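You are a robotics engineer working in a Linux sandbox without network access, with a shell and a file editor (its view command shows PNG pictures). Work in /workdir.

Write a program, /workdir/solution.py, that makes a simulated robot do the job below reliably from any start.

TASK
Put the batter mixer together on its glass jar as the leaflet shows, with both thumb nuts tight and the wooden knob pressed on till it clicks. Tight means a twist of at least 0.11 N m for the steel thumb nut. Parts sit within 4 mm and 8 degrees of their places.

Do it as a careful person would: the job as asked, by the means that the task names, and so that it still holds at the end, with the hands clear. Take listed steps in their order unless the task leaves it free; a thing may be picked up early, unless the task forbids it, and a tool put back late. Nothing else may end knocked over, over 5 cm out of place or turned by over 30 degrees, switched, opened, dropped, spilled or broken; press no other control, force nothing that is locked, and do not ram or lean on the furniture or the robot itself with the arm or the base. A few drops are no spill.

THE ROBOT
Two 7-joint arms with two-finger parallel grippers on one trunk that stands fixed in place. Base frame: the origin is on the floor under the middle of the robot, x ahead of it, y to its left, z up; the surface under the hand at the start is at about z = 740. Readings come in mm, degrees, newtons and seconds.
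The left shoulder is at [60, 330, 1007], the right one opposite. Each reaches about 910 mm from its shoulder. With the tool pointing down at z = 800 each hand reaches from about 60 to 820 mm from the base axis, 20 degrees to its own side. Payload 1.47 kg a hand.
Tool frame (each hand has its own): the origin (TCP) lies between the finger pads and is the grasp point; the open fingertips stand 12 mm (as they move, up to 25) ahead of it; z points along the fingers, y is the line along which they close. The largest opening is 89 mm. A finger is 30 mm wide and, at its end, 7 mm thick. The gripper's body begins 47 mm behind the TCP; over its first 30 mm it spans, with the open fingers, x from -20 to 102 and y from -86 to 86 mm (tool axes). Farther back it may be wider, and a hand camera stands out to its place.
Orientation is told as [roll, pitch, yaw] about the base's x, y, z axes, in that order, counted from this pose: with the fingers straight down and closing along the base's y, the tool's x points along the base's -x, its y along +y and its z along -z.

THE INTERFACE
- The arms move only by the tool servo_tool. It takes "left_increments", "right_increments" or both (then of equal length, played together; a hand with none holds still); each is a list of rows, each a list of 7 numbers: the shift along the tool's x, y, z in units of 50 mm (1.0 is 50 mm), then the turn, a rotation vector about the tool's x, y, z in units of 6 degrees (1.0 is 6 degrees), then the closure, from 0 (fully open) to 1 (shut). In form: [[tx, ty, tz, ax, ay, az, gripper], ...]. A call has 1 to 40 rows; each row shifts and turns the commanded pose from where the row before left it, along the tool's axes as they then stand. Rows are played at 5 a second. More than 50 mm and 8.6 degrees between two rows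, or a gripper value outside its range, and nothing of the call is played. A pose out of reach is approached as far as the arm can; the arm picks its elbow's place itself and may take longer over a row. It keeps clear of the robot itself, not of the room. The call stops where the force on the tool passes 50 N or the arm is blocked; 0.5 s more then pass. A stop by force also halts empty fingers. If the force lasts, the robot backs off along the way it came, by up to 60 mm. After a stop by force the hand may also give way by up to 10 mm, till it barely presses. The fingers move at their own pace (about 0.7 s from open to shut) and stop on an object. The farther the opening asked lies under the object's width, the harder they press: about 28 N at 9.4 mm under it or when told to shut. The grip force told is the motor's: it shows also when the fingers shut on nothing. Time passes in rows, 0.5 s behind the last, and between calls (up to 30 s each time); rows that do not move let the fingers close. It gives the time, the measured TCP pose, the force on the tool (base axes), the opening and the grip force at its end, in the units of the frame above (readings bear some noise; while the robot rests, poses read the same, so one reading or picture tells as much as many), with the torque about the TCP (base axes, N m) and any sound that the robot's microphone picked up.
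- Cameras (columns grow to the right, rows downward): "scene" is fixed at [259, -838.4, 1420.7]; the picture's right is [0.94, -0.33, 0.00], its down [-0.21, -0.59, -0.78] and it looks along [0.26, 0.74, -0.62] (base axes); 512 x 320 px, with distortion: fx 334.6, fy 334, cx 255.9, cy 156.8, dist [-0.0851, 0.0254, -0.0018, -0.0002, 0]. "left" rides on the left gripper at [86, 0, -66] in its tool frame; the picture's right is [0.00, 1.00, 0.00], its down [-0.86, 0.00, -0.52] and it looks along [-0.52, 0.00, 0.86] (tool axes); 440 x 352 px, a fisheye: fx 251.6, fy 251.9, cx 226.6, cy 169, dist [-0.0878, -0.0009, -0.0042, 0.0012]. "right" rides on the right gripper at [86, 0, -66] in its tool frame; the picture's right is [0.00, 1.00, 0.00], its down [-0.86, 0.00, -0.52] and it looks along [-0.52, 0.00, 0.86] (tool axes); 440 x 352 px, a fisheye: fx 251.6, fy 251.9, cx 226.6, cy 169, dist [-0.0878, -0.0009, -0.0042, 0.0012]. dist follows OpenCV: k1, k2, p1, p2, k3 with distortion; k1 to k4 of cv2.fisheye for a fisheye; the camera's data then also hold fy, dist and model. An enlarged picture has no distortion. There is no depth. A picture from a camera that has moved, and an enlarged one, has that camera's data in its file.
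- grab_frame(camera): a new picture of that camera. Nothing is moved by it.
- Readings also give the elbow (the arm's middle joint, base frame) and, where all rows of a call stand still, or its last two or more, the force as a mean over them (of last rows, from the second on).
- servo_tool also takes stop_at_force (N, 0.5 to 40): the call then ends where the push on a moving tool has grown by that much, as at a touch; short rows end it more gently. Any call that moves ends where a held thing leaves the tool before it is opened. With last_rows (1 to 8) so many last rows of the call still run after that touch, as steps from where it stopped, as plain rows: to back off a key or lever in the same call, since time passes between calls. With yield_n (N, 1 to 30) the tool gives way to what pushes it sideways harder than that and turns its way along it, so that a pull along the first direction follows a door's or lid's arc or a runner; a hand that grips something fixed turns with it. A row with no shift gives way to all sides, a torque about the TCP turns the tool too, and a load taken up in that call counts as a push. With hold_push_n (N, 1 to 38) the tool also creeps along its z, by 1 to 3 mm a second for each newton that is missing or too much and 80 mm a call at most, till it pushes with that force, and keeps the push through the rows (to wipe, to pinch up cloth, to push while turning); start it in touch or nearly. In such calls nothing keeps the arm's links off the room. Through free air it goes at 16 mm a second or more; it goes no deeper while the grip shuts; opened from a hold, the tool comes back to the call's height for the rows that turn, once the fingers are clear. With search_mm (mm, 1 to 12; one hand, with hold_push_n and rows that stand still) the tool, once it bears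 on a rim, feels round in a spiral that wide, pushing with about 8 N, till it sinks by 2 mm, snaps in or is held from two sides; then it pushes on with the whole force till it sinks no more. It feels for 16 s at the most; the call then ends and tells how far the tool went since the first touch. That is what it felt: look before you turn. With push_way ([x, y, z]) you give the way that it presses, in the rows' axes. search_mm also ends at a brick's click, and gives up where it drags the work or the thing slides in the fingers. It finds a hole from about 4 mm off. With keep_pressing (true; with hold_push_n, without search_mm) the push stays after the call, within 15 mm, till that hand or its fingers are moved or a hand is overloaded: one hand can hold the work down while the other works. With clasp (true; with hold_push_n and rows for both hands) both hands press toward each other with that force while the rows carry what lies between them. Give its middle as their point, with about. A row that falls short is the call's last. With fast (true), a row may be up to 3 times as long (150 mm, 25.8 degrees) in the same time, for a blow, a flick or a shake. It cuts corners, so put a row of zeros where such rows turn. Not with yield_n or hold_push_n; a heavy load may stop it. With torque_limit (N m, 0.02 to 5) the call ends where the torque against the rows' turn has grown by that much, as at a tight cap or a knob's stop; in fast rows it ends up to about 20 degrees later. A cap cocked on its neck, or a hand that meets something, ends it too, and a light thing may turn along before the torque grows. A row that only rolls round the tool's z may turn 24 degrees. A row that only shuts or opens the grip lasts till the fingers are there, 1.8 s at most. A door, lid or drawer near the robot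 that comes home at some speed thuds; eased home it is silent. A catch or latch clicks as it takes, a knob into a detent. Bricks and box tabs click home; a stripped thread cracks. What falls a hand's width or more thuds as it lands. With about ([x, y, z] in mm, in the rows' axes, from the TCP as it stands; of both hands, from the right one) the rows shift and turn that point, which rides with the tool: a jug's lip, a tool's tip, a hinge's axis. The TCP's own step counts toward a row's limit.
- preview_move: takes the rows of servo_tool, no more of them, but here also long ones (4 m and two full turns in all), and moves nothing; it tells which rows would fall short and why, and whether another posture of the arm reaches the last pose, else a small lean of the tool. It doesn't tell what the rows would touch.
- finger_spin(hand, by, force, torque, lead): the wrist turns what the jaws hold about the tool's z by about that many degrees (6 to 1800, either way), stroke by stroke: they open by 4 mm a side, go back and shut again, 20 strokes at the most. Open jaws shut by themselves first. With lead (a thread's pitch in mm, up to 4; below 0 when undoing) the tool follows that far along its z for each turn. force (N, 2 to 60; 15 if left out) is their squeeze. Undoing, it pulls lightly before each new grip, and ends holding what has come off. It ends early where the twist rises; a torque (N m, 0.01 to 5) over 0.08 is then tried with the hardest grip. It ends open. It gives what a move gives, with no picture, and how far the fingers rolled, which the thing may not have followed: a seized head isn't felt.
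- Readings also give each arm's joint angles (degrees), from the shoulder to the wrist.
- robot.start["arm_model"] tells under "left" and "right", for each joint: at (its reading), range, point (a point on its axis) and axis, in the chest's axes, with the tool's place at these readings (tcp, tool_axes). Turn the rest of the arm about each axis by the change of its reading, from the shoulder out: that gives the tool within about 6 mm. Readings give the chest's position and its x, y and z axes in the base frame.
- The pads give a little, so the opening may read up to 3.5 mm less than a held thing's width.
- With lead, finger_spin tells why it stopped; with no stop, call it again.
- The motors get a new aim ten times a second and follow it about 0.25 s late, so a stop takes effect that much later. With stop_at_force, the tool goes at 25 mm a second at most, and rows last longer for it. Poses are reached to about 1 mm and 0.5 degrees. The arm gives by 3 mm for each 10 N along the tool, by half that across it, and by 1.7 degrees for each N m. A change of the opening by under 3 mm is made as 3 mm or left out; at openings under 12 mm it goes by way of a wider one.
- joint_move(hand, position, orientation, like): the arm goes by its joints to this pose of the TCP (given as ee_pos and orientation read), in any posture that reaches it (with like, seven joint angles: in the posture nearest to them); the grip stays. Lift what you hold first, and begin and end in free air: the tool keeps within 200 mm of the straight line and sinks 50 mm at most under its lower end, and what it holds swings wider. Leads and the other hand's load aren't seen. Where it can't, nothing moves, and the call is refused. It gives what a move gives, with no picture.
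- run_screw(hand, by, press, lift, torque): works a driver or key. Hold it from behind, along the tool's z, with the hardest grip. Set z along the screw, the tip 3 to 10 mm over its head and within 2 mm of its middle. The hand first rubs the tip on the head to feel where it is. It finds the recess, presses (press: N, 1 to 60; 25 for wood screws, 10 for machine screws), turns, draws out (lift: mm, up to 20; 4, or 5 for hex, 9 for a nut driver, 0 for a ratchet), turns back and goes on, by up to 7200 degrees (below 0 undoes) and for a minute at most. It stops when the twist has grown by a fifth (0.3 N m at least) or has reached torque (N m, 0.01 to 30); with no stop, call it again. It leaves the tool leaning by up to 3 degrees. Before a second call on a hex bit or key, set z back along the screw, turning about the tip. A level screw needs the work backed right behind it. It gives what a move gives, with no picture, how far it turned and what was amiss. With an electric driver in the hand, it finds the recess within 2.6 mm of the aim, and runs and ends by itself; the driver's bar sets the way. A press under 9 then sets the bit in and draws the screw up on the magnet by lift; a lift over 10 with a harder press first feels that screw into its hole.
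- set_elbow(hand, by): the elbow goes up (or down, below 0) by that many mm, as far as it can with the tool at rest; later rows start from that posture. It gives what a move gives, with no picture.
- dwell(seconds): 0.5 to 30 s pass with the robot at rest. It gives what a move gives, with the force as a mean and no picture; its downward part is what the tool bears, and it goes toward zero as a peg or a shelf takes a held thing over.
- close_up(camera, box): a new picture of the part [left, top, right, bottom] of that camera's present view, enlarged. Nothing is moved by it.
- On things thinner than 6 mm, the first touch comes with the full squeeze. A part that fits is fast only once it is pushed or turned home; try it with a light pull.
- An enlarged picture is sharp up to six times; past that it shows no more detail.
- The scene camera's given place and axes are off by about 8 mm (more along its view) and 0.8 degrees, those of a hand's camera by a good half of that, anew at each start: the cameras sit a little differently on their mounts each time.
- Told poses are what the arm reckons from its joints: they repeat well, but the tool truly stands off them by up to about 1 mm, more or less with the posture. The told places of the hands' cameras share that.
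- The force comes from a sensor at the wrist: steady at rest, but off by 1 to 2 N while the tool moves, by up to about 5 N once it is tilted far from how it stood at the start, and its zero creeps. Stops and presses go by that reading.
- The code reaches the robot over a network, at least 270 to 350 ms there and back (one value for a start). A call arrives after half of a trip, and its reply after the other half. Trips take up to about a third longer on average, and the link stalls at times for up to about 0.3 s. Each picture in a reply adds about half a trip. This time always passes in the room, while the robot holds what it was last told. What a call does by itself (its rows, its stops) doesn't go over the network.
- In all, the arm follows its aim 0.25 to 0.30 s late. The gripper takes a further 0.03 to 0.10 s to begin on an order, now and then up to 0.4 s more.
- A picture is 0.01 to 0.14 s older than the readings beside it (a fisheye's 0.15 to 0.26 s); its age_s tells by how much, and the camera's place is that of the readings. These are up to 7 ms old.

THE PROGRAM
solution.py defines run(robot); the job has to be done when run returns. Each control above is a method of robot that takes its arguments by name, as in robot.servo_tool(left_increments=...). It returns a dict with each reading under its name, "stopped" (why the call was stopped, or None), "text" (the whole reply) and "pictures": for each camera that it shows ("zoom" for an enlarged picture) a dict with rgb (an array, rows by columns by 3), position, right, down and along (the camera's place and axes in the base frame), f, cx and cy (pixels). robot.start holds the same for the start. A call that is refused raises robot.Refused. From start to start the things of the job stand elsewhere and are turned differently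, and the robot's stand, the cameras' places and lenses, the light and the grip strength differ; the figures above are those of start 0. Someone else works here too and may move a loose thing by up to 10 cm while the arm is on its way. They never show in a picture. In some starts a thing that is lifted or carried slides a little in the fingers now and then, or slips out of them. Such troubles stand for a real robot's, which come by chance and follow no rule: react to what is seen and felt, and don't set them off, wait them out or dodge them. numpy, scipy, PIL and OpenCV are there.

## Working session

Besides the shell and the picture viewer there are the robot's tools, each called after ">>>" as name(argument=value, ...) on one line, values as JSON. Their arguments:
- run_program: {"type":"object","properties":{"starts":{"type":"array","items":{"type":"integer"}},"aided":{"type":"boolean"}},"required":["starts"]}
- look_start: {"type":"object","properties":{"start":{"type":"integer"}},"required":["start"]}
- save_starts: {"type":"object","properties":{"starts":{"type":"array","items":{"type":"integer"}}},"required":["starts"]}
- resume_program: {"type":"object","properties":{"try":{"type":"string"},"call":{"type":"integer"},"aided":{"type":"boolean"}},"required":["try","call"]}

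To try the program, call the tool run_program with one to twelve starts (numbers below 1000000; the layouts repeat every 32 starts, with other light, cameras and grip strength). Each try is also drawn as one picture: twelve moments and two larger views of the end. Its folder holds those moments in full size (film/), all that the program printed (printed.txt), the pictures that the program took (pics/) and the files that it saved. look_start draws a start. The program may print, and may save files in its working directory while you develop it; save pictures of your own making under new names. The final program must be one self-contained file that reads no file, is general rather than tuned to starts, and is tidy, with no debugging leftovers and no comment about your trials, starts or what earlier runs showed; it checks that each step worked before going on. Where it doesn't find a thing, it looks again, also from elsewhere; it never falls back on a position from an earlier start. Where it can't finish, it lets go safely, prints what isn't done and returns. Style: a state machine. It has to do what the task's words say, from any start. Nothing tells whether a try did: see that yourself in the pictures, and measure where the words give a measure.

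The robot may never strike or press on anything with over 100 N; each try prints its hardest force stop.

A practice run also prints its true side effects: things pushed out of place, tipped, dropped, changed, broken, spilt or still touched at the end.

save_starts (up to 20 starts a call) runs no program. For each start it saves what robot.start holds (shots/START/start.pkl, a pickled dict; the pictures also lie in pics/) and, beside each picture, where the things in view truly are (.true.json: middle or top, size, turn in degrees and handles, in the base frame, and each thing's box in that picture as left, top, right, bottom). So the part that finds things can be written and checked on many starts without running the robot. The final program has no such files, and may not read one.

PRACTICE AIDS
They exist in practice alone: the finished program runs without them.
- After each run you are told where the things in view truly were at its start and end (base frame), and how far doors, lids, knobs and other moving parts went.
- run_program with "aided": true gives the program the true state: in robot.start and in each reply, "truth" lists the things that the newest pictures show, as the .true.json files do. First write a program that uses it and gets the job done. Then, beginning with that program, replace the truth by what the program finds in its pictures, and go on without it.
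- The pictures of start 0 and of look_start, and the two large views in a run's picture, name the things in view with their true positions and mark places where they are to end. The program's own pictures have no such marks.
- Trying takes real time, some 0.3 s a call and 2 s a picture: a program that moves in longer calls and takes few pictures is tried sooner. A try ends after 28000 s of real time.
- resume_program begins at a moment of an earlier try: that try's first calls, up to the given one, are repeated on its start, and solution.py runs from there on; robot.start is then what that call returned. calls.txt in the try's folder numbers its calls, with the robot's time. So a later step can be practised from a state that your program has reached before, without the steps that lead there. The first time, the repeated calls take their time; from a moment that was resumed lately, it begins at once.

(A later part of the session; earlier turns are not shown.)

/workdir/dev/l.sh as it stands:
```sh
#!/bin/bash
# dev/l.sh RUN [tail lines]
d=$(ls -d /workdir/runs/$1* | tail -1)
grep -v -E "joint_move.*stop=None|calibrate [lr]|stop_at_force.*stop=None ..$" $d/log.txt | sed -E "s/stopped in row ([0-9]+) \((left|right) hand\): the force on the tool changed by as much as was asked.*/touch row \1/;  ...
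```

```bash
cd /workdir && dev/l.sh 029 150 200 | sed -E "s/\{'hand': '(left|right)', //; s/ real=[0-9]+//" | grep -v -E "choose|find|plan$|pick|take|held"
```

```text
== #452 t=940 thumb nut 1: tighten
 #465 off right [0.19 0.12 2.54] 0.3 at [571.41 -142.02 915.96]
 #466 off right [0.29 0.12 3.88] 0.5 at [571.41 -142.02 914.52]
 #467 off right [0.29 0.12 4.56] 0.5 at [571.41 -142.02 913.84]
 #468 off right [0.49 0.12 5.16] 0.6 at [571.41 -142.02 913.14]
 #476 finger_spin left 'by': 780, 'lead': 1.0, 'torque': 0.2} pos [576.2 -28.5 921.7] F [-0.5 0.4 0.1] M [-0.07 -0.02 0.02] gap 40.8 stop=None ['fingers rolled: 780.0']
 fit89 screw_down l thumb nut a=0.77 core [575.9 -28.61 901.32] tilt 0.1 yaw -1.3 d [-0.32 1.35 -0.1 ] r [0.03 0.34 -0.05]
 #481 finger_spin left 'by': 780, 'lead': 1.0, 'torque': 0.2} pos [575.9 -28.6 921.2] F [-0.6 0.3 0.6] M [-0.05 -0.04 0.03] gap 40.8 stop=None ['fingers rolled: 780.0']
 fit90 screw_down l thumb nut a=0.80 core [575.87 -28.31 898.88] tilt 0.3 yaw -3.1 d [-0.03 0.3 -2.05] r [0.09 -0.36 -1.86]
 #486 finger_spin left 'by': 780, 'lead': 1.0, 'torque': 0.2} pos [575.5 -28.4 917. ] F [-1.3 0.3 0.3] M [-0.06 -0.15 0.03] gap 40.5 stop=the twist at the wrist rose to the torque ask
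 fit91 screw_down l thumb nut a=0.79 core [575.82 -29. 897.46] tilt 0.1 yaw 21.5 d [-0.01 -0.69 0.17] r [0.22 0.34 24.67]
== #489 t=1172 thumb nut 1: check
 #490 off right [-1. 2.31 0.7 ] 0.5 at [330. -478.61 1100. ]
 fit92 inspect l plate a=0.74 core [566.65 -78.7 867.79] tilt 0.2 yaw -90.0 d [-1.16 -0.02 -0.14] r [-0.31 0.22 0.73]
 fit93 locate l thumb nut a=0.69 core [575.33 -28.48 896.78] tilt 0.4 yaw 21.4 d [-0.24 0.45 -0.69] r [0.37 0.25 -0.81]
 #500 off right [-1.04 1. -1.52] 0.4 at [534.84 -496.7 837.12]
 fit94 identify r thumb nut a=0.67 core [548.42 -495.19 759.95] tilt 0.3 yaw 4.3
 plan right cost 3.8 gcost 1.3 tilt 0 side -71 pitch 0 g [0. 0. 26.82] room 30.0 open 11 3.7s
== #513 t=1228 thumb nut 2: fit
 #514 off right [0.83 -1.46 4.1 ] 0.6 at [559.97 -69.94 1058.4 ]
 fit97 inspect r plate a=0.69 core [567.67 -79.2 867.7 ] tilt 0.4 yaw -89.8 d [0.49 1.02 -0.08] r [0.15 0.28 0.24]
 #525 right {saf: 5} pos [576.5 -129.1 928. ] F [0. -1.1 -0.1] M [0.16 0.08 0. ] gap 26.1 stop=touch row 9
 #527 right {saf: 5} pos [576.9 -129.3 922.5] F [-0.1 -1.6 0.5] M [0.24 0.01 0.01] gap 26.1 stop=touch row 10
== #529 t=1262 thumb nut 2: check
 fit99 inspect r plate a=0.80 core [568.04 -79.39 867.86] tilt 0.1 yaw -89.9 d [0.2 0.37 0.16] r [-0.13 -0.35 -0.12]
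 fit100 locate r thumb nut a=0.78 core [577.32 -129.27 903.01] tilt 0.3 yaw 60.4 d [0.19 -0.02 -0.41] r [-0.25 -0.03 0.55]
== #536 t=1270 thumb nut 2: tighten
 #546 off left [-0.28 -0.59 3.97] 0.3 at [577.18 -16.91 916.03]
 #547 off left [-0.28 -0.59 5.05] 0.5 at [577.18 -16.91 914.95]
 #548 off left [-0.18 -0.59 5.71] 0.6 at [577.18 -16.91 914.19]
 #556 finger_spin right 'by': 780, 'lead': 1.0, 'torque': 0.2} pos [577.5 -130.9 923.6] F [0.3 -1.2 0.4] M [0.18 0.04 0. ] gap 40.8 stop=None ['fingers rolled: 780.0']
 fit101 screw_down r thumb nut a=0.19 core [577.26 -130. 902.39] tilt 0.5 yaw 61.3 d [-0.67 -0.3 -0.94] r [0.3 -0.49 0.95]
!! ['tighten', 'screw_down'] the thumb nut does not show between the fingers
 last reply: time_s: 1372.8 | left_ee_pos: [576.2, 51.4, 942.0] | left_orientation: [-0.6, 83.6, 89.6] | left_force: [2.1, 0.2, 0.7] | left_finger_gap: 0.0 | left_gripper_force: 20.5 | left_joint angl
== #559 t=1373 thumb nut 2: check
 #560 off left [-0.9 -1.59 1.8 ] 0.2 at [330. 478.39 1100. ]
 fit102 inspect r plate a=0.71 core [568.37 -80.56 868.01] tilt 0.2 yaw -89.6 d [1.17 0.33 0.15] r [0.08 -0.26 0.3 ]
 fit103 locate r thumb nut a=0.74 core [577.64 -130.42 900.93] tilt 0.3 yaw 62.0 d [-0.08 0.09 -1.85] r [-0.28 0.18 0.33]
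== #567 t=1386 thumb nut 2: tighten
 #570 off left [-1.35 -0.14 -2.17] 0.4 at [555.25 48.84 941.57]
 #576 off left [-0.38 0.78 4. ] 0.5 at [574.48 -18.98 915.9 ]
 #577 off left [-0.18 0.78 5.14] 0.7 at [574.48 -18.98 914.76]
 #578 off left [-0.08 0.68 5.82] 0.8 at [574.48 -18.98 913.98]
 #586 finger_spin right 'by': 780, 'lead': 1.0, 'torque': 0.2} pos [578.3 -131.1 921.2] F [0.8 -1.3 0.2] M [0.18 0.11 0. ] gap 40.8 stop=None ['fingers rolled: 780.0']
 fit104 screw_down r thumb nut a=0.24 core [577.66 -131.31 900.09] tilt 0.1 yaw 62.8 d [-0.77 -0.44 -0.84] r [0.32 -0.09 0.87]
!! ['tighten', 'screw_down'] the thumb nut does not show between the fingers
 last reply: time_s: 1486.2 | left_ee_pos: [555.2, 49.6, 941.6] | left_orientation: [1.0, 84.0, 106.2] | left_force: [1.5, 0.0, 1.2] | left_finger_gap: 0.0 | left_gripper_force: 21.1 | left_joint angl
== #589 t=1486 thumb nut 2: check
 fit105 inspect r plate a=0.74 core [568.93 -81.35 868.07] tilt 0.1 yaw -89.6 d [0.79 0.55 0.06] r [-0.04 0.23 -0.07]
 fit106 locate r thumb nut a=0.82 core [577.76 -131.15 898.98] tilt 0.5 yaw 63.5 d [-0.08 0.53 -0.98] r [-0.52 0.15 0.68]
== #597 t=1499 thumb nut 2: tighten
 #607 off left [0.81 0.25 3.24] 0.5 at [576.89 -19.35 914.46]
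 #608 off left [0.81 0.25 4.48] 0.5 at [576.89 -19.35 913.22]
 #609 off left [0.91 0.25 5.38] 0.6 at [576.89 -19.35 912.32]
 #617 finger_spin right 'by': 780, 'lead': 1.0, 'torque': 0.2} pos [577.1 -132. 917.7] F [0.6 -0.8 -0.1] M [0.1 0.08 0. ] gap 40.5 stop=the twist at the wrist rose to the torque aske
 fit107 screw_down r thumb nut a=0.84 core [578.22 -132.22 897.05] tilt 0.1 yaw 73.6 d [-0.75 -0.88 -0.41] r [0.59 -0.32 10.1 ]
== #620 t=1599 thumb nut 2: check
 #621 off left [-1.9 -0.49 0.5 ] 0.3 at [330. 478.39 1100. ]
 fit108 inspect r plate a=0.64 core [568.62 -82.17 868.19] tilt 0.3 yaw -89.6 d [0.82 -0.31 0.12] r [0.15 0.25 0.02]
 fit109 locate r thumb nut a=0.45 core [577.88 -131.88 897.38] tilt 0.4 yaw 76.1 d [0.38 0.13 -0.19] r [-0.3 -0.23 2.53]
 fit110 identify l crank a=0.68 core [396.27 1.87 761.02] tilt 0.1 yaw -178.0
 plan right cost 3.1 gcost 2.9 tilt 0 side 2 pitch 0 g [-2. -0. 27.] room 23.2 open 11 0.9s
== #646 t=1659 crank: fit
 fit113 inspect r plate a=0.77 core [568.58 -82.2 867.82] tilt 0.2 yaw -89.6 d [0.04 -0.05 -0.37] r [-0.22 -0.18 -0.01]
 fit114 locate r red gear a=0.72 core [577.25 -81.81 876.77] tilt 0.1 yaw -179.5 d [0.37 -0.39 -0.46] r [-0.08 0.01 0.44]
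 #658 off right [-1.45 0.6 1.55] 0.5 at [557.45 -82.4 931.65]
== #660 t=1685 crank: check
 fit116 inspect r plate a=0.73 core [568.99 -82.23 868.23] tilt 0.3 yaw -89.2 d [0.03 0.41 0.41] r [0.07 0.16 0.47]
 fit117 locate r crank a=0.73 core [554.42 -81.69 915. ] tilt 2.3 yaw -179.6 d [0.15 -0.65 -0.73] r [-0.13 2.33 -0.65]
 fit118 identify r knob a=0.76 core [487.18 -347.19 764.2 ] tilt 79.8 yaw -129.5
 fit119 identify r stand a=0.19 core [482.03 -350.3 763.4 ] tilt 6.5 yaw 1.9
 plan right cost 6.9 gcost 1.7 tilt 35 side 36 pitch 45 g [16.88 0. 34.39] room 30.0 open 11 5.5s
 #682 off right [-1.62 -0.86 -0.02] 0.3 at [478.72 -353.44 828.42]
== #683 t=1734 knob: fit
 fit122 inspect r plate a=0.74 core [568.7 -82.02 868.2 ] tilt 0.4 yaw -88.6 d [-0.22 -0.28 -0.02] r [0.14 0.15 0.5 ]
 fit123 locate r crank a=0.46 core [554.46 -81.75 915.92] tilt 0.9 yaw -179.5 d [-0.32 -0.62 -0.04] r [-0.63 0.58 -0.29]
== #697 t=1762 knob: check
 fit125 inspect r plate a=0.67 core [569.45 -81.89 867.9 ] tilt 0.6 yaw -88.5 d [-0.11 0.75 -0.29] r [-0.37 -0.96 0.06]
 fit126 locate r knob a=0.11 core [532.06 -81.72 940.7 ] tilt 0.4 yaw -60.1 d [0.41 -1.03 -0.74] r [0.31 -0.18 -1.03]
!! ['check'] the knob does not sit right
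 last reply: 5.19 times; it has an f, cx and cy of its own
```

View /workdir/runs/029_start0/film.png

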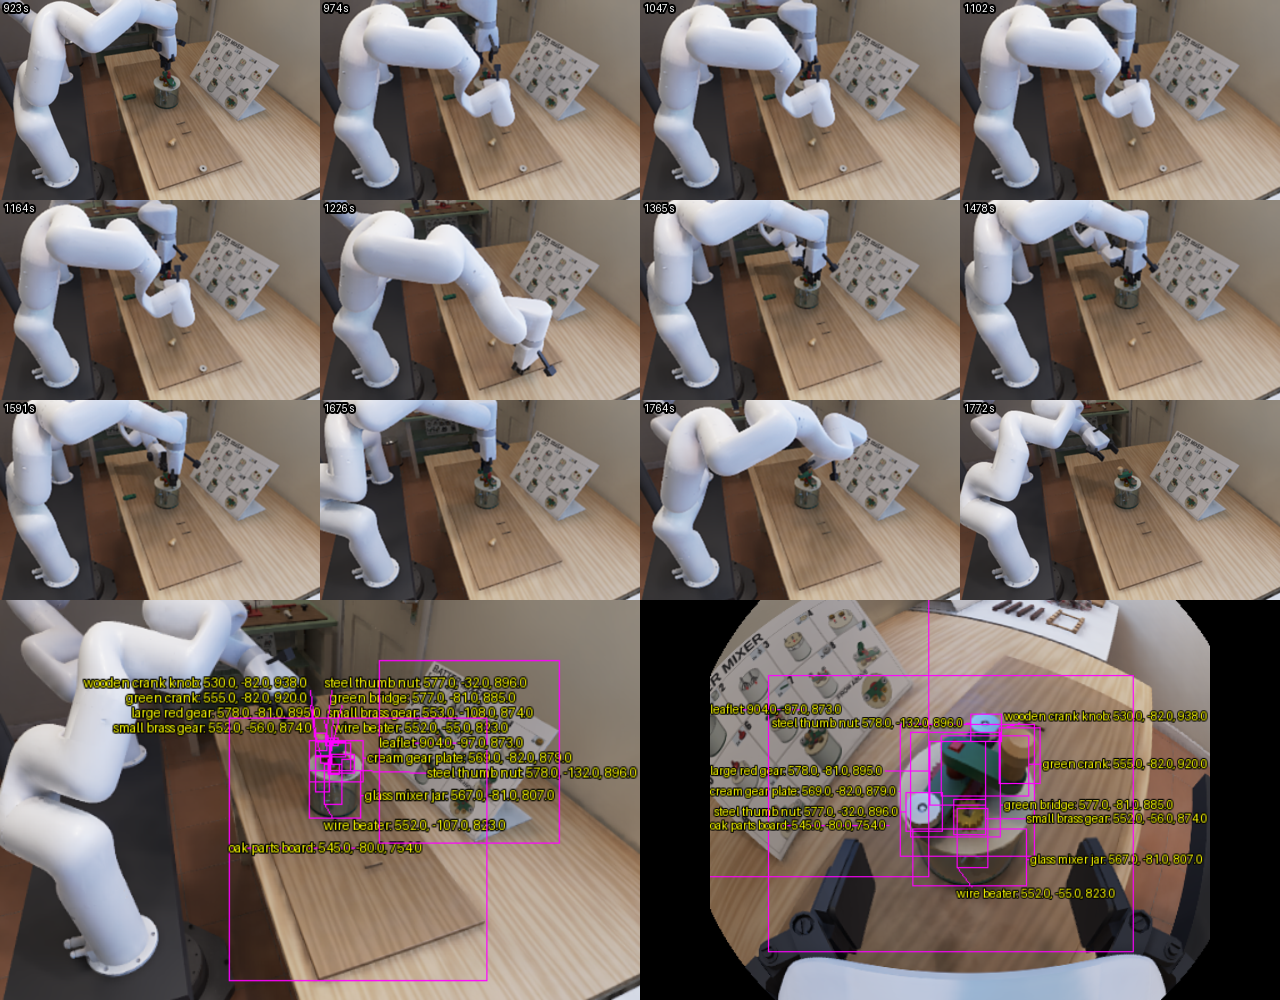

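```bash
cd /workdir && ls && cat build.sh && wc -l src/*.py
```

```text
build.sh
dev
pics
runs
shots
solution.py
src
start0
#!/bin/bash
# ./build.sh '{"stop":"plate"}'  -> dev build;  ./build.sh final -> clean build
cd /workdir
if [ "$1" = final ]; then cat src/*.py > solution.py; else echo "${1:-{\}}" > dev/cfg.json; cat src/*.py dev/debug.py > solution.py; fi
python3 -m py_compile solution.py && rm -rf __pycache__ && wc -l solution.py
   12 src/00_head.py
   84 src/10_geometry.py
  106 src/20_shape.py
  148 src/25_parts.py
  293 src/30_vision.py
  167 src/35_survey.py
   72 src/40_kin.py
   51 src/42_hand.py
  110 src/43_world.py
  291 src/45_arm.py
  138 src/60_grasp.py
  549 src/70_job.py
 2021 total
```

```bash
cd /workdir && cat src/70_job.py
```

```text
# ---------------------------------------------------------------- the job

class Step:
    """One step of the leaflet: a part goes on the point `at` of the part named `on`.

    height: where it ends over the jar's foot. rise: from how far above that it is lowered.
    spins: the turns at which it fits. over: other parts that it passes over. socket: its point that goes on.
    travel: the last of the way, which it has to be screwed or pressed.
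    """

    def __init__(self, label, kind, on, at, height, rise, spins, over=(), socket=(0, 0), travel=0):
        self.label, self.kind, self.on, self.at, self.height, self.rise = label, kind, on, at, height, rise
        self.spins, self.over, self.socket, self.travel = spins, over, socket, travel


DECK = JAR_HEIGHT + PLATE_TOP
QUARTERS = (0, 90, 180, 270)
STEPS = [
    *[Step(f"beater {i + 1}", "beater", "jar", (*at, SOCKET_TOP), SOCKET_FLOOR, 114, QUARTERS)
      for i, at in enumerate(SHAFTS)],
    Step("plate", "plate", "jar", (0, 0, JAR_HEIGHT), JAR_HEIGHT, 40, (0,), ("beater 1", "beater 2")),
    *[Step(f"brass gear {i + 1}", "brass gear", f"beater {i + 1}", (0, 0, BEATER_LENGTH - 6), DECK, 28, QUARTERS)
      for i in range(2)],
    Step("red gear", "red gear", "plate", (*AXLE, AXLE_TOP), DECK, 32, QUARTERS),
    Step("bridge", "bridge", "plate", (*AXLE, STUD_TOP), JAR_HEIGHT + SPACER_TOP, 51, (0, 180)),
    *[Step(f"thumb nut {i + 1}", "thumb nut", "plate", (*at, STUD_TOP), JAR_HEIGHT + SPACER_TOP + BRIDGE_THICK, 24,
           range(0, 360, 30), travel=7) for i, at in enumerate(POSTS)],
    Step("crank", "crank", "red gear", (0, 0, RED_TOP - 3), DECK + HUB_TOP, 26, QUARTERS, socket=(-CRANK_ARM, 0)),
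    Step("knob", "knob", "crank", (CRANK_ARM, 0, CRANK_PIN_TOP), DECK + HUB_TOP + CRANK_THICK, 26, range(0, 360, 15),
         travel=12),
]
TILES = {"left": (500, 250, 0), "right": (-500, -250)}
SURVEY_SHIFTS = ((0, 0), (-70, 90), (20, -90))
GOOD_FIT, MOST_TROUBLES = 0.42, 10
TIGHT, TIGHT_UNHELD, STEADYING, HARDEST_PUSH = 0.2, 0.16, 10, 40


class Job:
    """The state machine. Each state is a method that returns the next one."""

    def __init__(self, robot):
        self.link, self.world, dice = Link(robot), World(), np.random.default_rng(0)
        self.arms = self.world.arms = [Arm(self.link, name, self.world, dice) for name in ("left", "right")]
        self.todo, self.troubles = list(STEPS), 0
        self.surveys, self.calibrated, self.refuted = 0, set(), []
        self.part = self.arm = self.grasp = self.opening = self.onward = None
        self.fastened, self.doubts = None, 0

    def run(self):
        state = self.survey
        while state is not None:
            state = self.advance(state)

    def advance(self, state):
        try:
            return state()
        except Trouble as trouble:
            return self.recover(trouble)

    @property
    def step(self):
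        return self.todo[0]

    def use(self, arm):
        """Get the other arm out of the way."""
        for other in self.arms:
            if other is not arm and norm(other.tool[:3, 3] - other.home[:3, 3]) > 10:
                other.go(other.home)
        return arm

    def nearest_arm(self, thing):
        return min(self.arms, key=lambda arm: norm((thing.core - arm.chain.shoulder)[:2]))

    # -- finding things

    def survey(self):
        """Photograph the whole table and take stock of what lies on it."""
        shift, views = SURVEY_SHIFTS[self.surveys % len(SURVEY_SHIFTS)], {}
        self.surveys += 1
        for arm in self.arms:
            self.use(arm)
            for row, y in enumerate(TILES[arm.name]):
                for x in (265, 515, 765)[::1 - 2 * (row % 2)]:
                    eye = np.array([np.clip(x + shift[0], 400, 600), np.clip(y + shift[1], -450, 450), 1160.0])
                    R = downward(0, 16 + np.degrees(np.arctan2(x - eye[0], 400)))
                    arm.go(pose(eye - R @ arm.mount[:3, 3], R), FULL_GAP)
                    views[x, y] = arm.look(np.array([x, y, self.world.table + 20]), 155)
        self.take_stock(Survey(views, self.world.table))
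        return self.calibrate

    def likeliest(self, survey, kind, allowed, count):
        """The best few spots for a kind of part. A spot that has proved empty before counts for less."""
        spots = list(itertools.islice(survey.spots(kind, allowed), count + 4))
        if kind.radius < 25:
            spots = [survey.examine(kind, spot) for spot in spots]
        spots = [(score * 0.6 ** sum(name == kind.name and norm(xy - at) < 15 for name, at in self.refuted), xy, R)
                 for score, xy, R in spots]
        best = []
        for spot in sorted(spots, key=first, reverse=True):
            if all(norm(spot[1] - other[1]) > 15 for other in best):
                best.append(spot)
        return best[:count]

    def take_stock(self, survey):
        world, xy = self.world, map_xy()
        allowed = (np.abs(xy[..., 0] - 520) < 280) & (np.abs(xy[..., 1]) < 450)
        if len(world.built) < 2:
            _, at, R = self.likeliest(survey, kit()["jar"], allowed, 1)[0]
            world.built["jar"] = Thing(kit()["jar"], pose([*at, world.table + BOARD_THICK], R), SURVEY_DOUBT)
        if world.board is None:
            world.board = survey.board(world.built["jar"].core)
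            world.set_leaflet(survey.leaflet(world.board))
        allowed = (world.inside_board(xy) > -160) & ((xy - world.board[:2, 3]) @ world.board[:2, 0] > -230)
        if len(world.sheet):
            allowed &= ~footprint(np.vstack([world.sheet, world.sheet + [400, 0, 0]]), 8)
        allowed &= ~footprint(world.built["jar"].cloud, 4)
        wanted = collections.Counter([step.kind for step in self.todo] + ["stand"] * 2)
        wanted.subtract(arm.held.kind.name for arm in self.arms if arm.held is not None)
        world.loose = [thing for thing in world.loose if thing.kind.name == "rails"]
        for name, kind in kit().items():
            for score, at, R in self.likeliest(survey, kind, allowed, wanted[name]) if wanted[name] > 0 else ():
                if score > (0.5 if name == "stand" else 0.15):
                    world.loose.append(Thing(kind, world.resting(kind, at, R), SURVEY_DOUBT))
                    allowed &= ~footprint(world.loose[-1].cloud, 6)

    def calibrate(self):
        """Find out how each hand's camera sits on its mount, from a flat part seen from all sides."""
        for arm in self.arms:
            if arm.name in self.calibrated:
                continue
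            flat = [thing for thing in self.world.loose if thing.kind.name in ("plate", "bridge")]
            if not flat:
                raise Lost("neither the plate nor the bridge was found")
            thing = min(flat, key=lambda thing: norm((thing.core - arm.chain.shoulder)[:2]))
            kind, views, seen = thing.kind, [], []
            for _ in self.use(arm).tour(thing.core, kind.radius, 8, variety=1.0):
                view = arm.look(thing.core, kind.radius + 20)
                score, T = recognise([view], kind, thing.core, (18, 18, 0))
                if score > GOOD_FIT:
                    views.append(view)
                    seen.append(T)
            if len(views) < 5:
                self.refute(thing)
            correction, T, stray = calibrate(views, kind, seen)
            if stray > 1.2 or agreement(views, kind.shape, T) < GOOD_FIT:
                raise Lost(f"the {arm.name} camera's views of the {kind.name} do not agree")
            arm.correction = correction
            self.calibrated.add(arm.name)
            self.measured(thing, T)
        return self.choose

    def refute(self, thing):
        self.refuted.append((thing.kind.name, thing.core[:2]))
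        raise Lost(f"the {thing.kind.name} is not where it seemed to be")

    def measured(self, thing, T):
        """Take note of a loose part's pose from a close look."""
        if thing.kind.name == "knob":
            T = pose(T[:3, 3], frame(T[:3, 2], Z if abs(T[2, 2]) < 0.99 else X))
        thing.T, thing.doubt = T, 0.0
        on_rails = thing.kind.name == "bridge" and T[2, 3] - self.world.support(T[:3, 3]) > 5
        if on_rails and all(other.kind.name != "rails" for other in self.world.loose):
            self.world.loose.append(Thing(kit()["rails"], T))

    def choose(self):
        """Decide what to work on."""
        if not self.todo:
            return self.finish
        for arm in self.arms:
            if arm.held is not None:
                self.arm, self.part = arm, arm.held
                return self.onward
        if self.step.label in self.world.built:
            return self.check
        parts = [thing for thing in self.world.loose if thing.kind.name == self.step.kind]
        if not parts:
            raise Lost(f"no {self.step.kind} was found")
        self.part = parts[0] if self.part not in parts else self.part
        return self.find

    def find(self):
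        """Measure the part, and the things close beside it, from two sides."""
        part, arm = self.part, self.use(self.nearest_arm(self.part))
        tree = cKDTree(part.cloud)
        views = {thing: [] for thing in self.world.loose
                 if thing is part or thing.doubt and tree.query(thing.cloud)[0].min() < 35}
        for _ in arm.tour(part.core, part.kind.radius, 2):
            for thing in views:
                views[thing].append(arm.look(thing.core, thing.kind.radius + 18))
        for thing in views:
            score, T = identify(views[thing], thing.kind, thing.core)
            if score > GOOD_FIT:
                self.measured(thing, T)
            elif thing is part:
                self.refute(part)
        return self.plan

    def inspect(self, arm, labels):
        """Measure the mixer as far as it is built, and some of its parts closely. Gives how well each of them shows."""
        built = self.world.built
        base = built.get("plate", built["jar"])
        close, wide = {label: [] for label in labels if built[label] is not base}, []
        for _ in self.use(arm).tour(apply(built["jar"].T, [0, 0, DECK if "plate" in built else 70]), 80, 2):
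            wide.append(arm.look(apply(base.T, [0, 0, 10 if "plate" in built else 60]), 88))
            for label in close:
                close[label].append(arm.look(*self.showing(built[label])))
        score, T = track(wide, base.kind, Prior(base.T, (5, 5, 2, 0.5, 0.5, 5)), 3)
        if score < 1.3 * GOOD_FIT or base.doubt:
            score, T = max((score, T), recognise(wide, base.kind, base.core, (14, 14, 3)), key=first)
        if score < GOOD_FIT:
            raise Lost(f"the {base.kind.name} is not where it was")
        move, scores = T @ inv(base.T), dict.fromkeys(labels, score)
        for thing in built.values():
            thing.T, thing.doubt = move @ thing.T, 0.0
        for label, views in close.items():
            scores[label], built[label].T = self.locate(views, label)
        return scores

    def locate(self, views, label):
        """(agreement, pose) of a part of the mixer that is about in its place."""
        part, step = self.world.built[label], next(step for step in STEPS if step.label == label)
        goal = min(self.goals(step), key=lambda goal: turn_between(goal, part.T))
        T = pose(goal[:3, 3] + np.clip(part.T[2, 3] - goal[2, 3], 0, step.travel) * Z, turn(Z, bearing(part.T[:3, 0])))
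        if part.kind.name == "beater" and "plate" not in self.world.built:
            leans = [turn(heading(side), lean) for lean in (1.2, 2.4) for side in range(0, 360, 45)]
            return track(views, part.kind, Prior(T, (0.7, 0.7, 1, 3, 3, 10)), 1.5, leans)
        spread = (0.7, 0.7, 1, 0.3, 0.3, 10) if part.kind.name == "beater" else (1.5, 1.5, 2, 2, 2, 10)
        return track(views, part.kind, Prior(T, spread), 2, [turn(Z, spin) for spin in (0, -8, 8)])

    def showing(self, thing):
        """Middle and radius of what shows of a part of the mixer."""
        if thing.kind.name == "beater" and "plate" in self.world.built:
            return apply(thing.T, [0, 0, BEATER_LENGTH - 8]), 20
        return thing.core, thing.kind.radius + 8

    # -- planning

    def goals(self, step):
        """The poses at which the step's part may end."""
        anchor = self.world.built[step.on].T
        place = [*apply(anchor, step.at)[:2], self.world.built["jar"].T[2, 3] + step.height]
        goals = [pose(place, turn(Z, bearing(anchor[:3, 0]) + spin)) @ pose([*-np.array(step.socket), 0])
                 for spin in step.spins]
        if step.kind == "crank":
            return [min(goals, key=lambda goal: goal[:3, 0] @ self.world.built["plate"].T[:3, 1])]
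        return goals

    def fitting(self, arm, obstacles, grip, width):
        """(cost, pose) of the tool for fitting the part with this grip."""
        options = [(0, goal @ inv(grip)) for goal in self.goals(self.step)]
        return best_landing(arm, obstacles, options, width, self.step.rise)

    def parking(self, arm, obstacles, spots, grip, width):
        """(cost, pose) of the tool for laying the part down with this grip."""
        return best_landing(arm, obstacles, rest_options(self.world, spots, self.part.kind, grip, width), width, 30)

    def shaft_grasp(self, arm):
        """(cost, grasp) with which an arm can stand a beater in its socket."""
        obstacles, hold = Obstacles(self.world, None, self.part), holds("beater")[0]
        grasps = [grasp for grasp in hold.usable(self.goals(self.step)[0], self.world, True) if grasp.T[1, 1] > 0.9]
        return min(((grasp.cost + self.fitting(arm, obstacles, inv(grasp.T), grasp.width)[0], grasp)
                    for grasp in grasps), key=first)

    def other(self, arm):
        return self.arms[1 - self.arms.index(arm)]

    def plan(self):
        """Choose the arm and the grasp. A part that no grasp takes to its place is first laid down elsewhere."""
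        part, world = self.part, self.world
        obstacles, hold = Obstacles(world, None, part), holds(part.kind.name)[-1]
        if part.kind.name == "beater":
            costs = {arm: self.shaft_grasp(self.other(arm))[0] for arm in self.arms}
            plan, self.onward = plan_pick(world, self.arms, part, hold, lambda arm, _: costs[arm], False), self.hand_over
        else:
            plan, self.onward = plan_pick(world, self.arms, part, hold, lambda arm, grasp: self.fitting(
                arm, obstacles, inv(grasp.T), grasp.width)[0], True), self.fit
        if plan is None:
            spots = world.free_spots(part.kind.radius, 3)
            plan, self.onward = plan_pick(world, self.arms, part, hold, lambda arm, grasp: self.parking(
                arm, obstacles, spots, inv(grasp.T), grasp.width)[0], False), self.park
        if plan is None:
            self.part = None
            world.loose.append(world.loose.pop(world.loose.index(part)))
            raise Trouble(f"no grasp reaches the {part.kind.name}")
        _, self.arm, self.grasp, self.opening = plan
        return self.pick

    # -- handling

    def take(self, arm, grasp, prior):
        """From just before the part: look once more, slide the open jaws over it and shut them."""
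        part = self.part
        view = arm.look(part.core, part.kind.radius + 10)
        score, T = track([view], part.kind, Prior(part.T, prior, pose(part.core)), 3.0)
        if score < 0.8 * GOOD_FIT:
            raise Lost(f"the {part.kind.name} has been moved")
        part.T = T
        offset = arm.settle(T @ grasp.T @ pose([0, 0, 10 - APPROACH]))
        if arm.line(offset @ T @ grasp.T, step=3, stop_at_force=6) and norm((inv(arm.tool) @ T @ grasp.T)[:3, 3]) > 2:
            arm.line(arm.tool @ pose([0, 0, -APPROACH]), step=10)
            raise Lost(f"the fingers met something beside the {part.kind.name}")
        arm.jaws(0)
        if not -5 < arm.gap - grasp.width < 3:
            arm.jaws(max(grasp.width, arm.gap) + 2 * SPARE)
            arm.line(arm.tool @ pose([0, 0, -APPROACH]), step=10)
            raise Trouble(f"the jaws did not get hold of the {part.kind.name}")
        slip = (inv(arm.tool) @ T @ grasp.T)[:3, 3] * [1, 0, 1]
        arm.held, arm.grip, arm.width = part, pose(slip) @ inv(grasp.T), grasp.width

    def check_grip(self, arm):
        """Measure how the part sits in the jaws. One that cannot be made out there is to be laid down."""
        kind, expected = arm.held.kind, arm.tool @ arm.grip
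        view = arm.look(apply(expected, kind.core), kind.radius + 14)
        view.screens = [screen for screen in view.screens if screen[0] is not kind.shape]
        score, T = track_held(view, kind, expected, arm.tool @ pose([0, 0, tip_length(arm.gap) - 6]))
        if score < 0.7 * GOOD_FIT:
            self.onward = self.park
            raise Trouble(f"the {kind.name} does not sit in the jaws as it should")
        arm.grip = inv(arm.tool) @ T

    def pick(self):
        arm, grasp, part = self.use(self.arm), self.grasp, self.part
        arm.go(part.T @ grasp.T @ pose([0, 0, -APPROACH]), self.opening)
        self.take(arm, grasp, (2, 2, 0.5, 1, 1, 2))
        self.world.loose.remove(part)
        arm.line(shifted(arm.aim, 45 * Z), step=8)
        self.check_grip(arm)
        return self.onward

    def meeting(self, giver, taker, grasp):
        """Pose of the beater, and the taker's grasp on it, at which it can pass from hand to hand."""
        obstacles, options = Obstacles(self.world, None), []
        side = bearing(taker.chain.shoulder - giver.chain.shoulder)
        places = [(cost / 3 + (z - 900) / 60, [*spot, z]) for cost, spot in self.world.free_spots(60, 3)
                  for z in (900, 960, 1040)]
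        for (cost, place), swing, tilt, quarter in itertools.product(places, (0, -30, 30), (35, 50), QUARTERS):
            axis = turn(Z, side + swing) @ turn(Y, tilt) @ Z
            R = frame(axis, -Z) @ frame(Z, giver.grip[2, :3]).T
            T, turned = pose(place - R @ [0, 0, 80], R), pose(R=turn(Z, quarter)) @ grasp.T
            apart = hand(giver.gap + 20).distance(apply(giver.grip @ turned, hand(24).points)).min()
            if apart > 12:
                options.append((cost + abs(swing) / 40 + max(0, 30 - apart) / 10, T, turned))
        found = []
        for cost, T, turned in sorted(options, key=first)[:80]:
            hands = ((giver, T @ inv(giver.grip)), (taker, T @ turned))
            if all(arm.room(obstacles, S) > 25 for arm, S in hands):
                cost += sum(arm.effort(obstacles, S @ pose([0, 0, -back])) for arm, S in hands for back in (0, 60)) / 2
                found.append((cost + giver.dice.random(), T, Grasp(turned, grasp.width, 0, True)))
        cost, T, grasp = min(found, key=first, default=(np.inf, None, None))
        if cost == np.inf:
            raise Trouble("the hands find no place to meet")
        return T, grasp

    def hand_over(self):
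        """Pass the beater to the other hand, which takes it by the end of its shaft."""
        giver, taker, part = self.arm, self.other(self.arm), self.part
        T, grasp = self.meeting(giver, taker, self.shaft_grasp(taker)[1])
        self.use(giver).go(T @ inv(giver.grip))
        self.check_grip(giver)
        part.T = giver.tool @ giver.grip
        taker.go(part.T @ grasp.T @ pose([0, 0, -APPROACH]), 24)
        self.take(taker, grasp, (1.5, 1.5, 1.5, 1, 1, 1))
        giver.held, self.arm, self.onward = None, taker, self.fit
        giver.jaws(giver.gap + 22)
        giver.line(giver.aim @ pose([0, 0, -70]), step=10)
        self.check_grip(self.use(taker))
        return self.fit

    def release(self, arm):
        part, arm.held = arm.held, None
        part.T = arm.tool @ arm.grip
        arm.jaws(max(arm.gap + 2 * RELEASE_SPARE, 15))
        arm.line(arm.aim @ pose([0, 0, -APPROACH]), step=6)

    def park(self):
        """Lay the part down on the board, where it can be taken again."""
        arm, part = self.use(self.arm), self.part
        spots = self.world.free_spots(part.kind.radius, 3)
        _, T = self.parking(arm, Obstacles(self.world, None), spots, arm.grip, arm.width)
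        if T is None:
            raise Trouble(f"there is no room to lay the {part.kind.name} down")
        arm.go(shifted(T, 40 * Z))
        arm.lower(T)
        self.release(arm)
        part.doubt = SURVEY_DOUBT
        self.world.loose.insert(0, part)
        return self.find

    def way_in(self, goal):
        """The poses through which the part is lowered to a goal, from the hover on."""
        step, seat = self.step, shifted(goal, -1.2 * Z)
        if step.kind != "plate":
            return [shifted(goal, step.rise * Z), seat]
        tips = np.array([apply(self.world.built[label].T, [0, 0, BEATER_LENGTH - 3]) for label in step.over])
        R = turn(Z, bearing(tips[1] - tips[0]))
        threaded = pose([*(tips.mean(0) - R @ [*np.mean(SHAFTS, axis=0), 0])[:2], goal[2, 3]], R)
        return [shifted(threaded, step.rise * Z), shifted(threaded, 17 * Z), shifted(goal, 14 * Z), seat]

    def fit(self):
        """Put the part in its place."""
        arm, step = self.arm, self.step
        self.inspect(arm, (step.on, *step.over))
        _, T = self.fitting(arm, Obstacles(self.world, None), arm.grip, arm.width)
        if T is None:
            self.onward = self.park
            return self.park
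        hover, *way = self.way_in(T @ arm.grip)
        arm.go(hover @ inv(arm.grip))
        self.check_grip(arm)
        hover, *way = [T @ inv(arm.grip) for T in (hover, *way)]
        offset, self.link.sounds = arm.settle(shifted(hover, -4 * Z)), ""
        if not all(arm.sink(offset @ T, 3.5 + step.travel) for T in way):
            arm.line(shifted(arm.aim, (hover[2, 3] - arm.aim[2, 3]) * Z), step=6)
            raise Trouble(f"the {step.kind} does not go on")
        self.world.built[step.label], self.fastened, self.doubts = self.part, None, 0
        self.release(arm)
        return self.check

    def from_above(self, point, gap, leans=(0,)):
        """(cost, arm, pose) of each arm that can bring its fingertips down on a point of the mixer, the best first."""
        obstacles, best = Obstacles(self.world, None, self.part), []
        for arm in self.arms:
            options = []
            for side, lean in itertools.product(range(0, 360, 45), leans):
                R = downward(side, lean)
                T = pose(point - R[:, 2] * tip_length(gap), R)
                options.append((arm.effort(obstacles, T) + lean / 4 + arm.dice.random() / 2, arm, T))
            best.append(min(options, key=first))
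        if min(best, key=first)[0] == np.inf:
            raise Trouble(f"no hand reaches the {self.step.kind} from above")
        return sorted((option for option in best if option[0] < np.inf), key=first)

    def steadying(self, arm, turning):
        """(cost, pose) at which shut fingers lie on the far stud, clear of the other hand turning at a pose."""
        obstacles, options = Obstacles(self.world, None), []
        stud = apply(self.world.built["plate"].T, [-self.step.at[0], self.step.at[1], STUD_TOP + 1])
        swept = np.vstack([apply(turning @ pose(R=turn(Z, spin)), hand(NUT_WIDTH + 16).points) for spin in range(0, 360, 15)])
        for swing, roll in itertools.product(range(-60, 61, 15), (-90, 0, 90)):
            R = downward(bearing(turning[:3, 3] - stud) + swing, 84)
            T = pose(stud + R @ [PAD_HALF, 0, 10 - tip_length(0)], R @ turn(Z, roll))
            apart = hand(0).distance(apply(inv(T), swept)).min()
            if apart > 15 and obstacles.from_hand(shifted(T, 8 * Z), 0) > 4:
                cost = sum(arm.effort(obstacles, T @ pose([0, 0, -back])) for back in (0, 70)) / 2
                options.append((cost + max(0, 30 - apart) / 5 + arm.dice.random(), T))
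        return min(options, key=first, default=(np.inf, None))

    def tighten(self):
        """Screw the nut down with one hand, while the other, if it gets there, keeps the mixer from turning."""
        gap, plans = NUT_WIDTH + 2 * SPARE, []
        for cost, arm, T in self.from_above(apply(self.part.T, [0, 0, NUT_COLLAR]), gap):
            effort, rest = self.steadying(self.other(arm), T)
            plans += [(cost + effort + 5 * self.troubles, arm, T, rest), (cost + 15, arm, T, None)]
        _, self.arm, T, rest = min(plans, key=first)
        self.use(self.arm).go(shifted(T, APPROACH * Z), gap)
        with contextlib.nullcontext() if rest is None else self.other(self.arm).leaning(rest, STEADYING):
            try:
                self.screw_down(self.arm, self.part, gap, TIGHT_UNHELD if rest is None else TIGHT)
            finally:
                self.arm.line(shifted(self.arm.aim, (T[2, 3] + APPROACH - self.arm.aim[2, 3]) * Z), step=6)
        return self.check

    def screw_down(self, arm, nut, gap, torque):
        """Turn the nut till it is down on the bridge and takes the twist, centring the jaws on it between runs."""
        seat, self.fastened = self.goals(self.step)[0][2, 3], False
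        for _ in range(10):
            T = pose(nut.T[:3, 3] + (NUT_COLLAR + tip_length(gap)) * Z, downward(bearing(arm.tool[:3, 0])))
            if arm.tool[2, 3] > T[2, 3] + 10 and arm.lower(arm.settle(shifted(T, 16 * Z)) @ T) > 5:
                raise Trouble("the open jaws do not go over the thumb nut")
            arm.settle(T)
            tight = arm.spin(780, torque)
            expected = shifted(nut.T, max(seat - nut.T[2, 3], arm.tool[2, 3] - T[2, 3]) * Z)
            score, nut.T = track([arm.look(nut.core, nut.kind.radius + 10)], nut.kind,
                                 Prior(expected, (1, 1, 2, 2, 2, 20)), 2.5, attitudes([0], 1, nut.kind.spins))
            if score < GOOD_FIT:
                raise Trouble("the thumb nut does not show between the fingers")
            if tight and nut.T[2, 3] > seat + 2:
                arm.spin(-180, 2 * torque)
                raise Trouble("the thumb nut sticks before it is down")
            if tight:
                self.fastened = True
                return
        raise Trouble("the thumb nut does not come tight")

    def clicked(self):
        return "snap" in self.link.sounds or "click" in self.link.sounds

    def press(self):
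        """Push the knob onto its pin with the shut fingers, till it clicks."""
        _, self.arm, T = self.from_above(apply(self.part.T, [0, 0, KNOB_HEIGHT]), 0, (0, 10, 20))[0]
        arm = self.use(self.arm)
        arm.go(shifted(T, 25 * Z), 0)
        offset = arm.settle(shifted(T, 8 * Z))
        arm.bear_down(offset @ T, HARDEST_PUSH, self.clicked)
        self.part.T = shifted(self.part.T, min(0, arm.tool[2, 3] - T[2, 3]) * Z)
        arm.line(shifted(offset @ T, APPROACH * Z), step=4)
        self.fastened = self.clicked()
        if not self.fastened:
            raise Trouble("the knob has not clicked")
        return self.check

    def misfit(self, step):
        """How far a part of the mixer is from its place: sideways, upwards and in degrees."""
        part = self.world.built[step.label]
        goal = min(self.goals(step), key=lambda goal: turn_between(goal, part.T))
        off = part.core - apply(goal, part.kind.core)
        return norm(off[:2]), off[2], angle(part.T[:3, 2], Z) if step.travel else turn_between(goal, part.T)

    def check(self):
        """See that the part sits in its place. If it twice does not, it counts as loose and is fitted anew."""
        step, self.part = self.step, self.world.built[self.step.label]
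        score = self.inspect(self.arm, (step.label,))[step.label]
        aside, above, askew = self.misfit(step)
        if score < 0.7 * GOOD_FIT or aside > 3.5 or above > 2.5 + step.travel or askew > 7:
            self.doubts += 1
            if self.doubts > 1 and self.fastened is None:
                self.part.doubt = SURVEY_DOUBT
                self.world.loose.insert(0, self.world.built.pop(step.label))
            raise Trouble(f"the {step.kind} does not sit right")
        if step.travel and (above > 3 or not self.fastened):
            return self.press if step.kind == "knob" else self.tighten
        print(f"{step.label}: in place")
        self.todo.pop(0)
        self.troubles = 0
        return self.choose

    # -- endings

    def recover(self, trouble):
        print(f"{self.step.label if self.todo else 'end'}: {trouble}")
        self.troubles += 1
        if self.troubles > MOST_TROUBLES:
            return self.finish
        return self.survey if isinstance(trouble, Lost) or len(self.calibrated) < 2 else self.choose

    def finish(self):
        """Lay down what is still held, take the hands away and tell how the job stands."""
        for arm in self.arms:
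            with contextlib.suppress(Trouble):
                if arm.held is not None:
                    self.arm, self.part = arm, arm.held
                    self.park()
        for arm in self.arms:
            with contextlib.suppress(Trouble):
                arm.go(arm.home)
        print("Not done: " + ", ".join(step.label for step in self.todo) if self.todo else "The mixer is put together.")


def run(robot):
    Job(robot).run()
```

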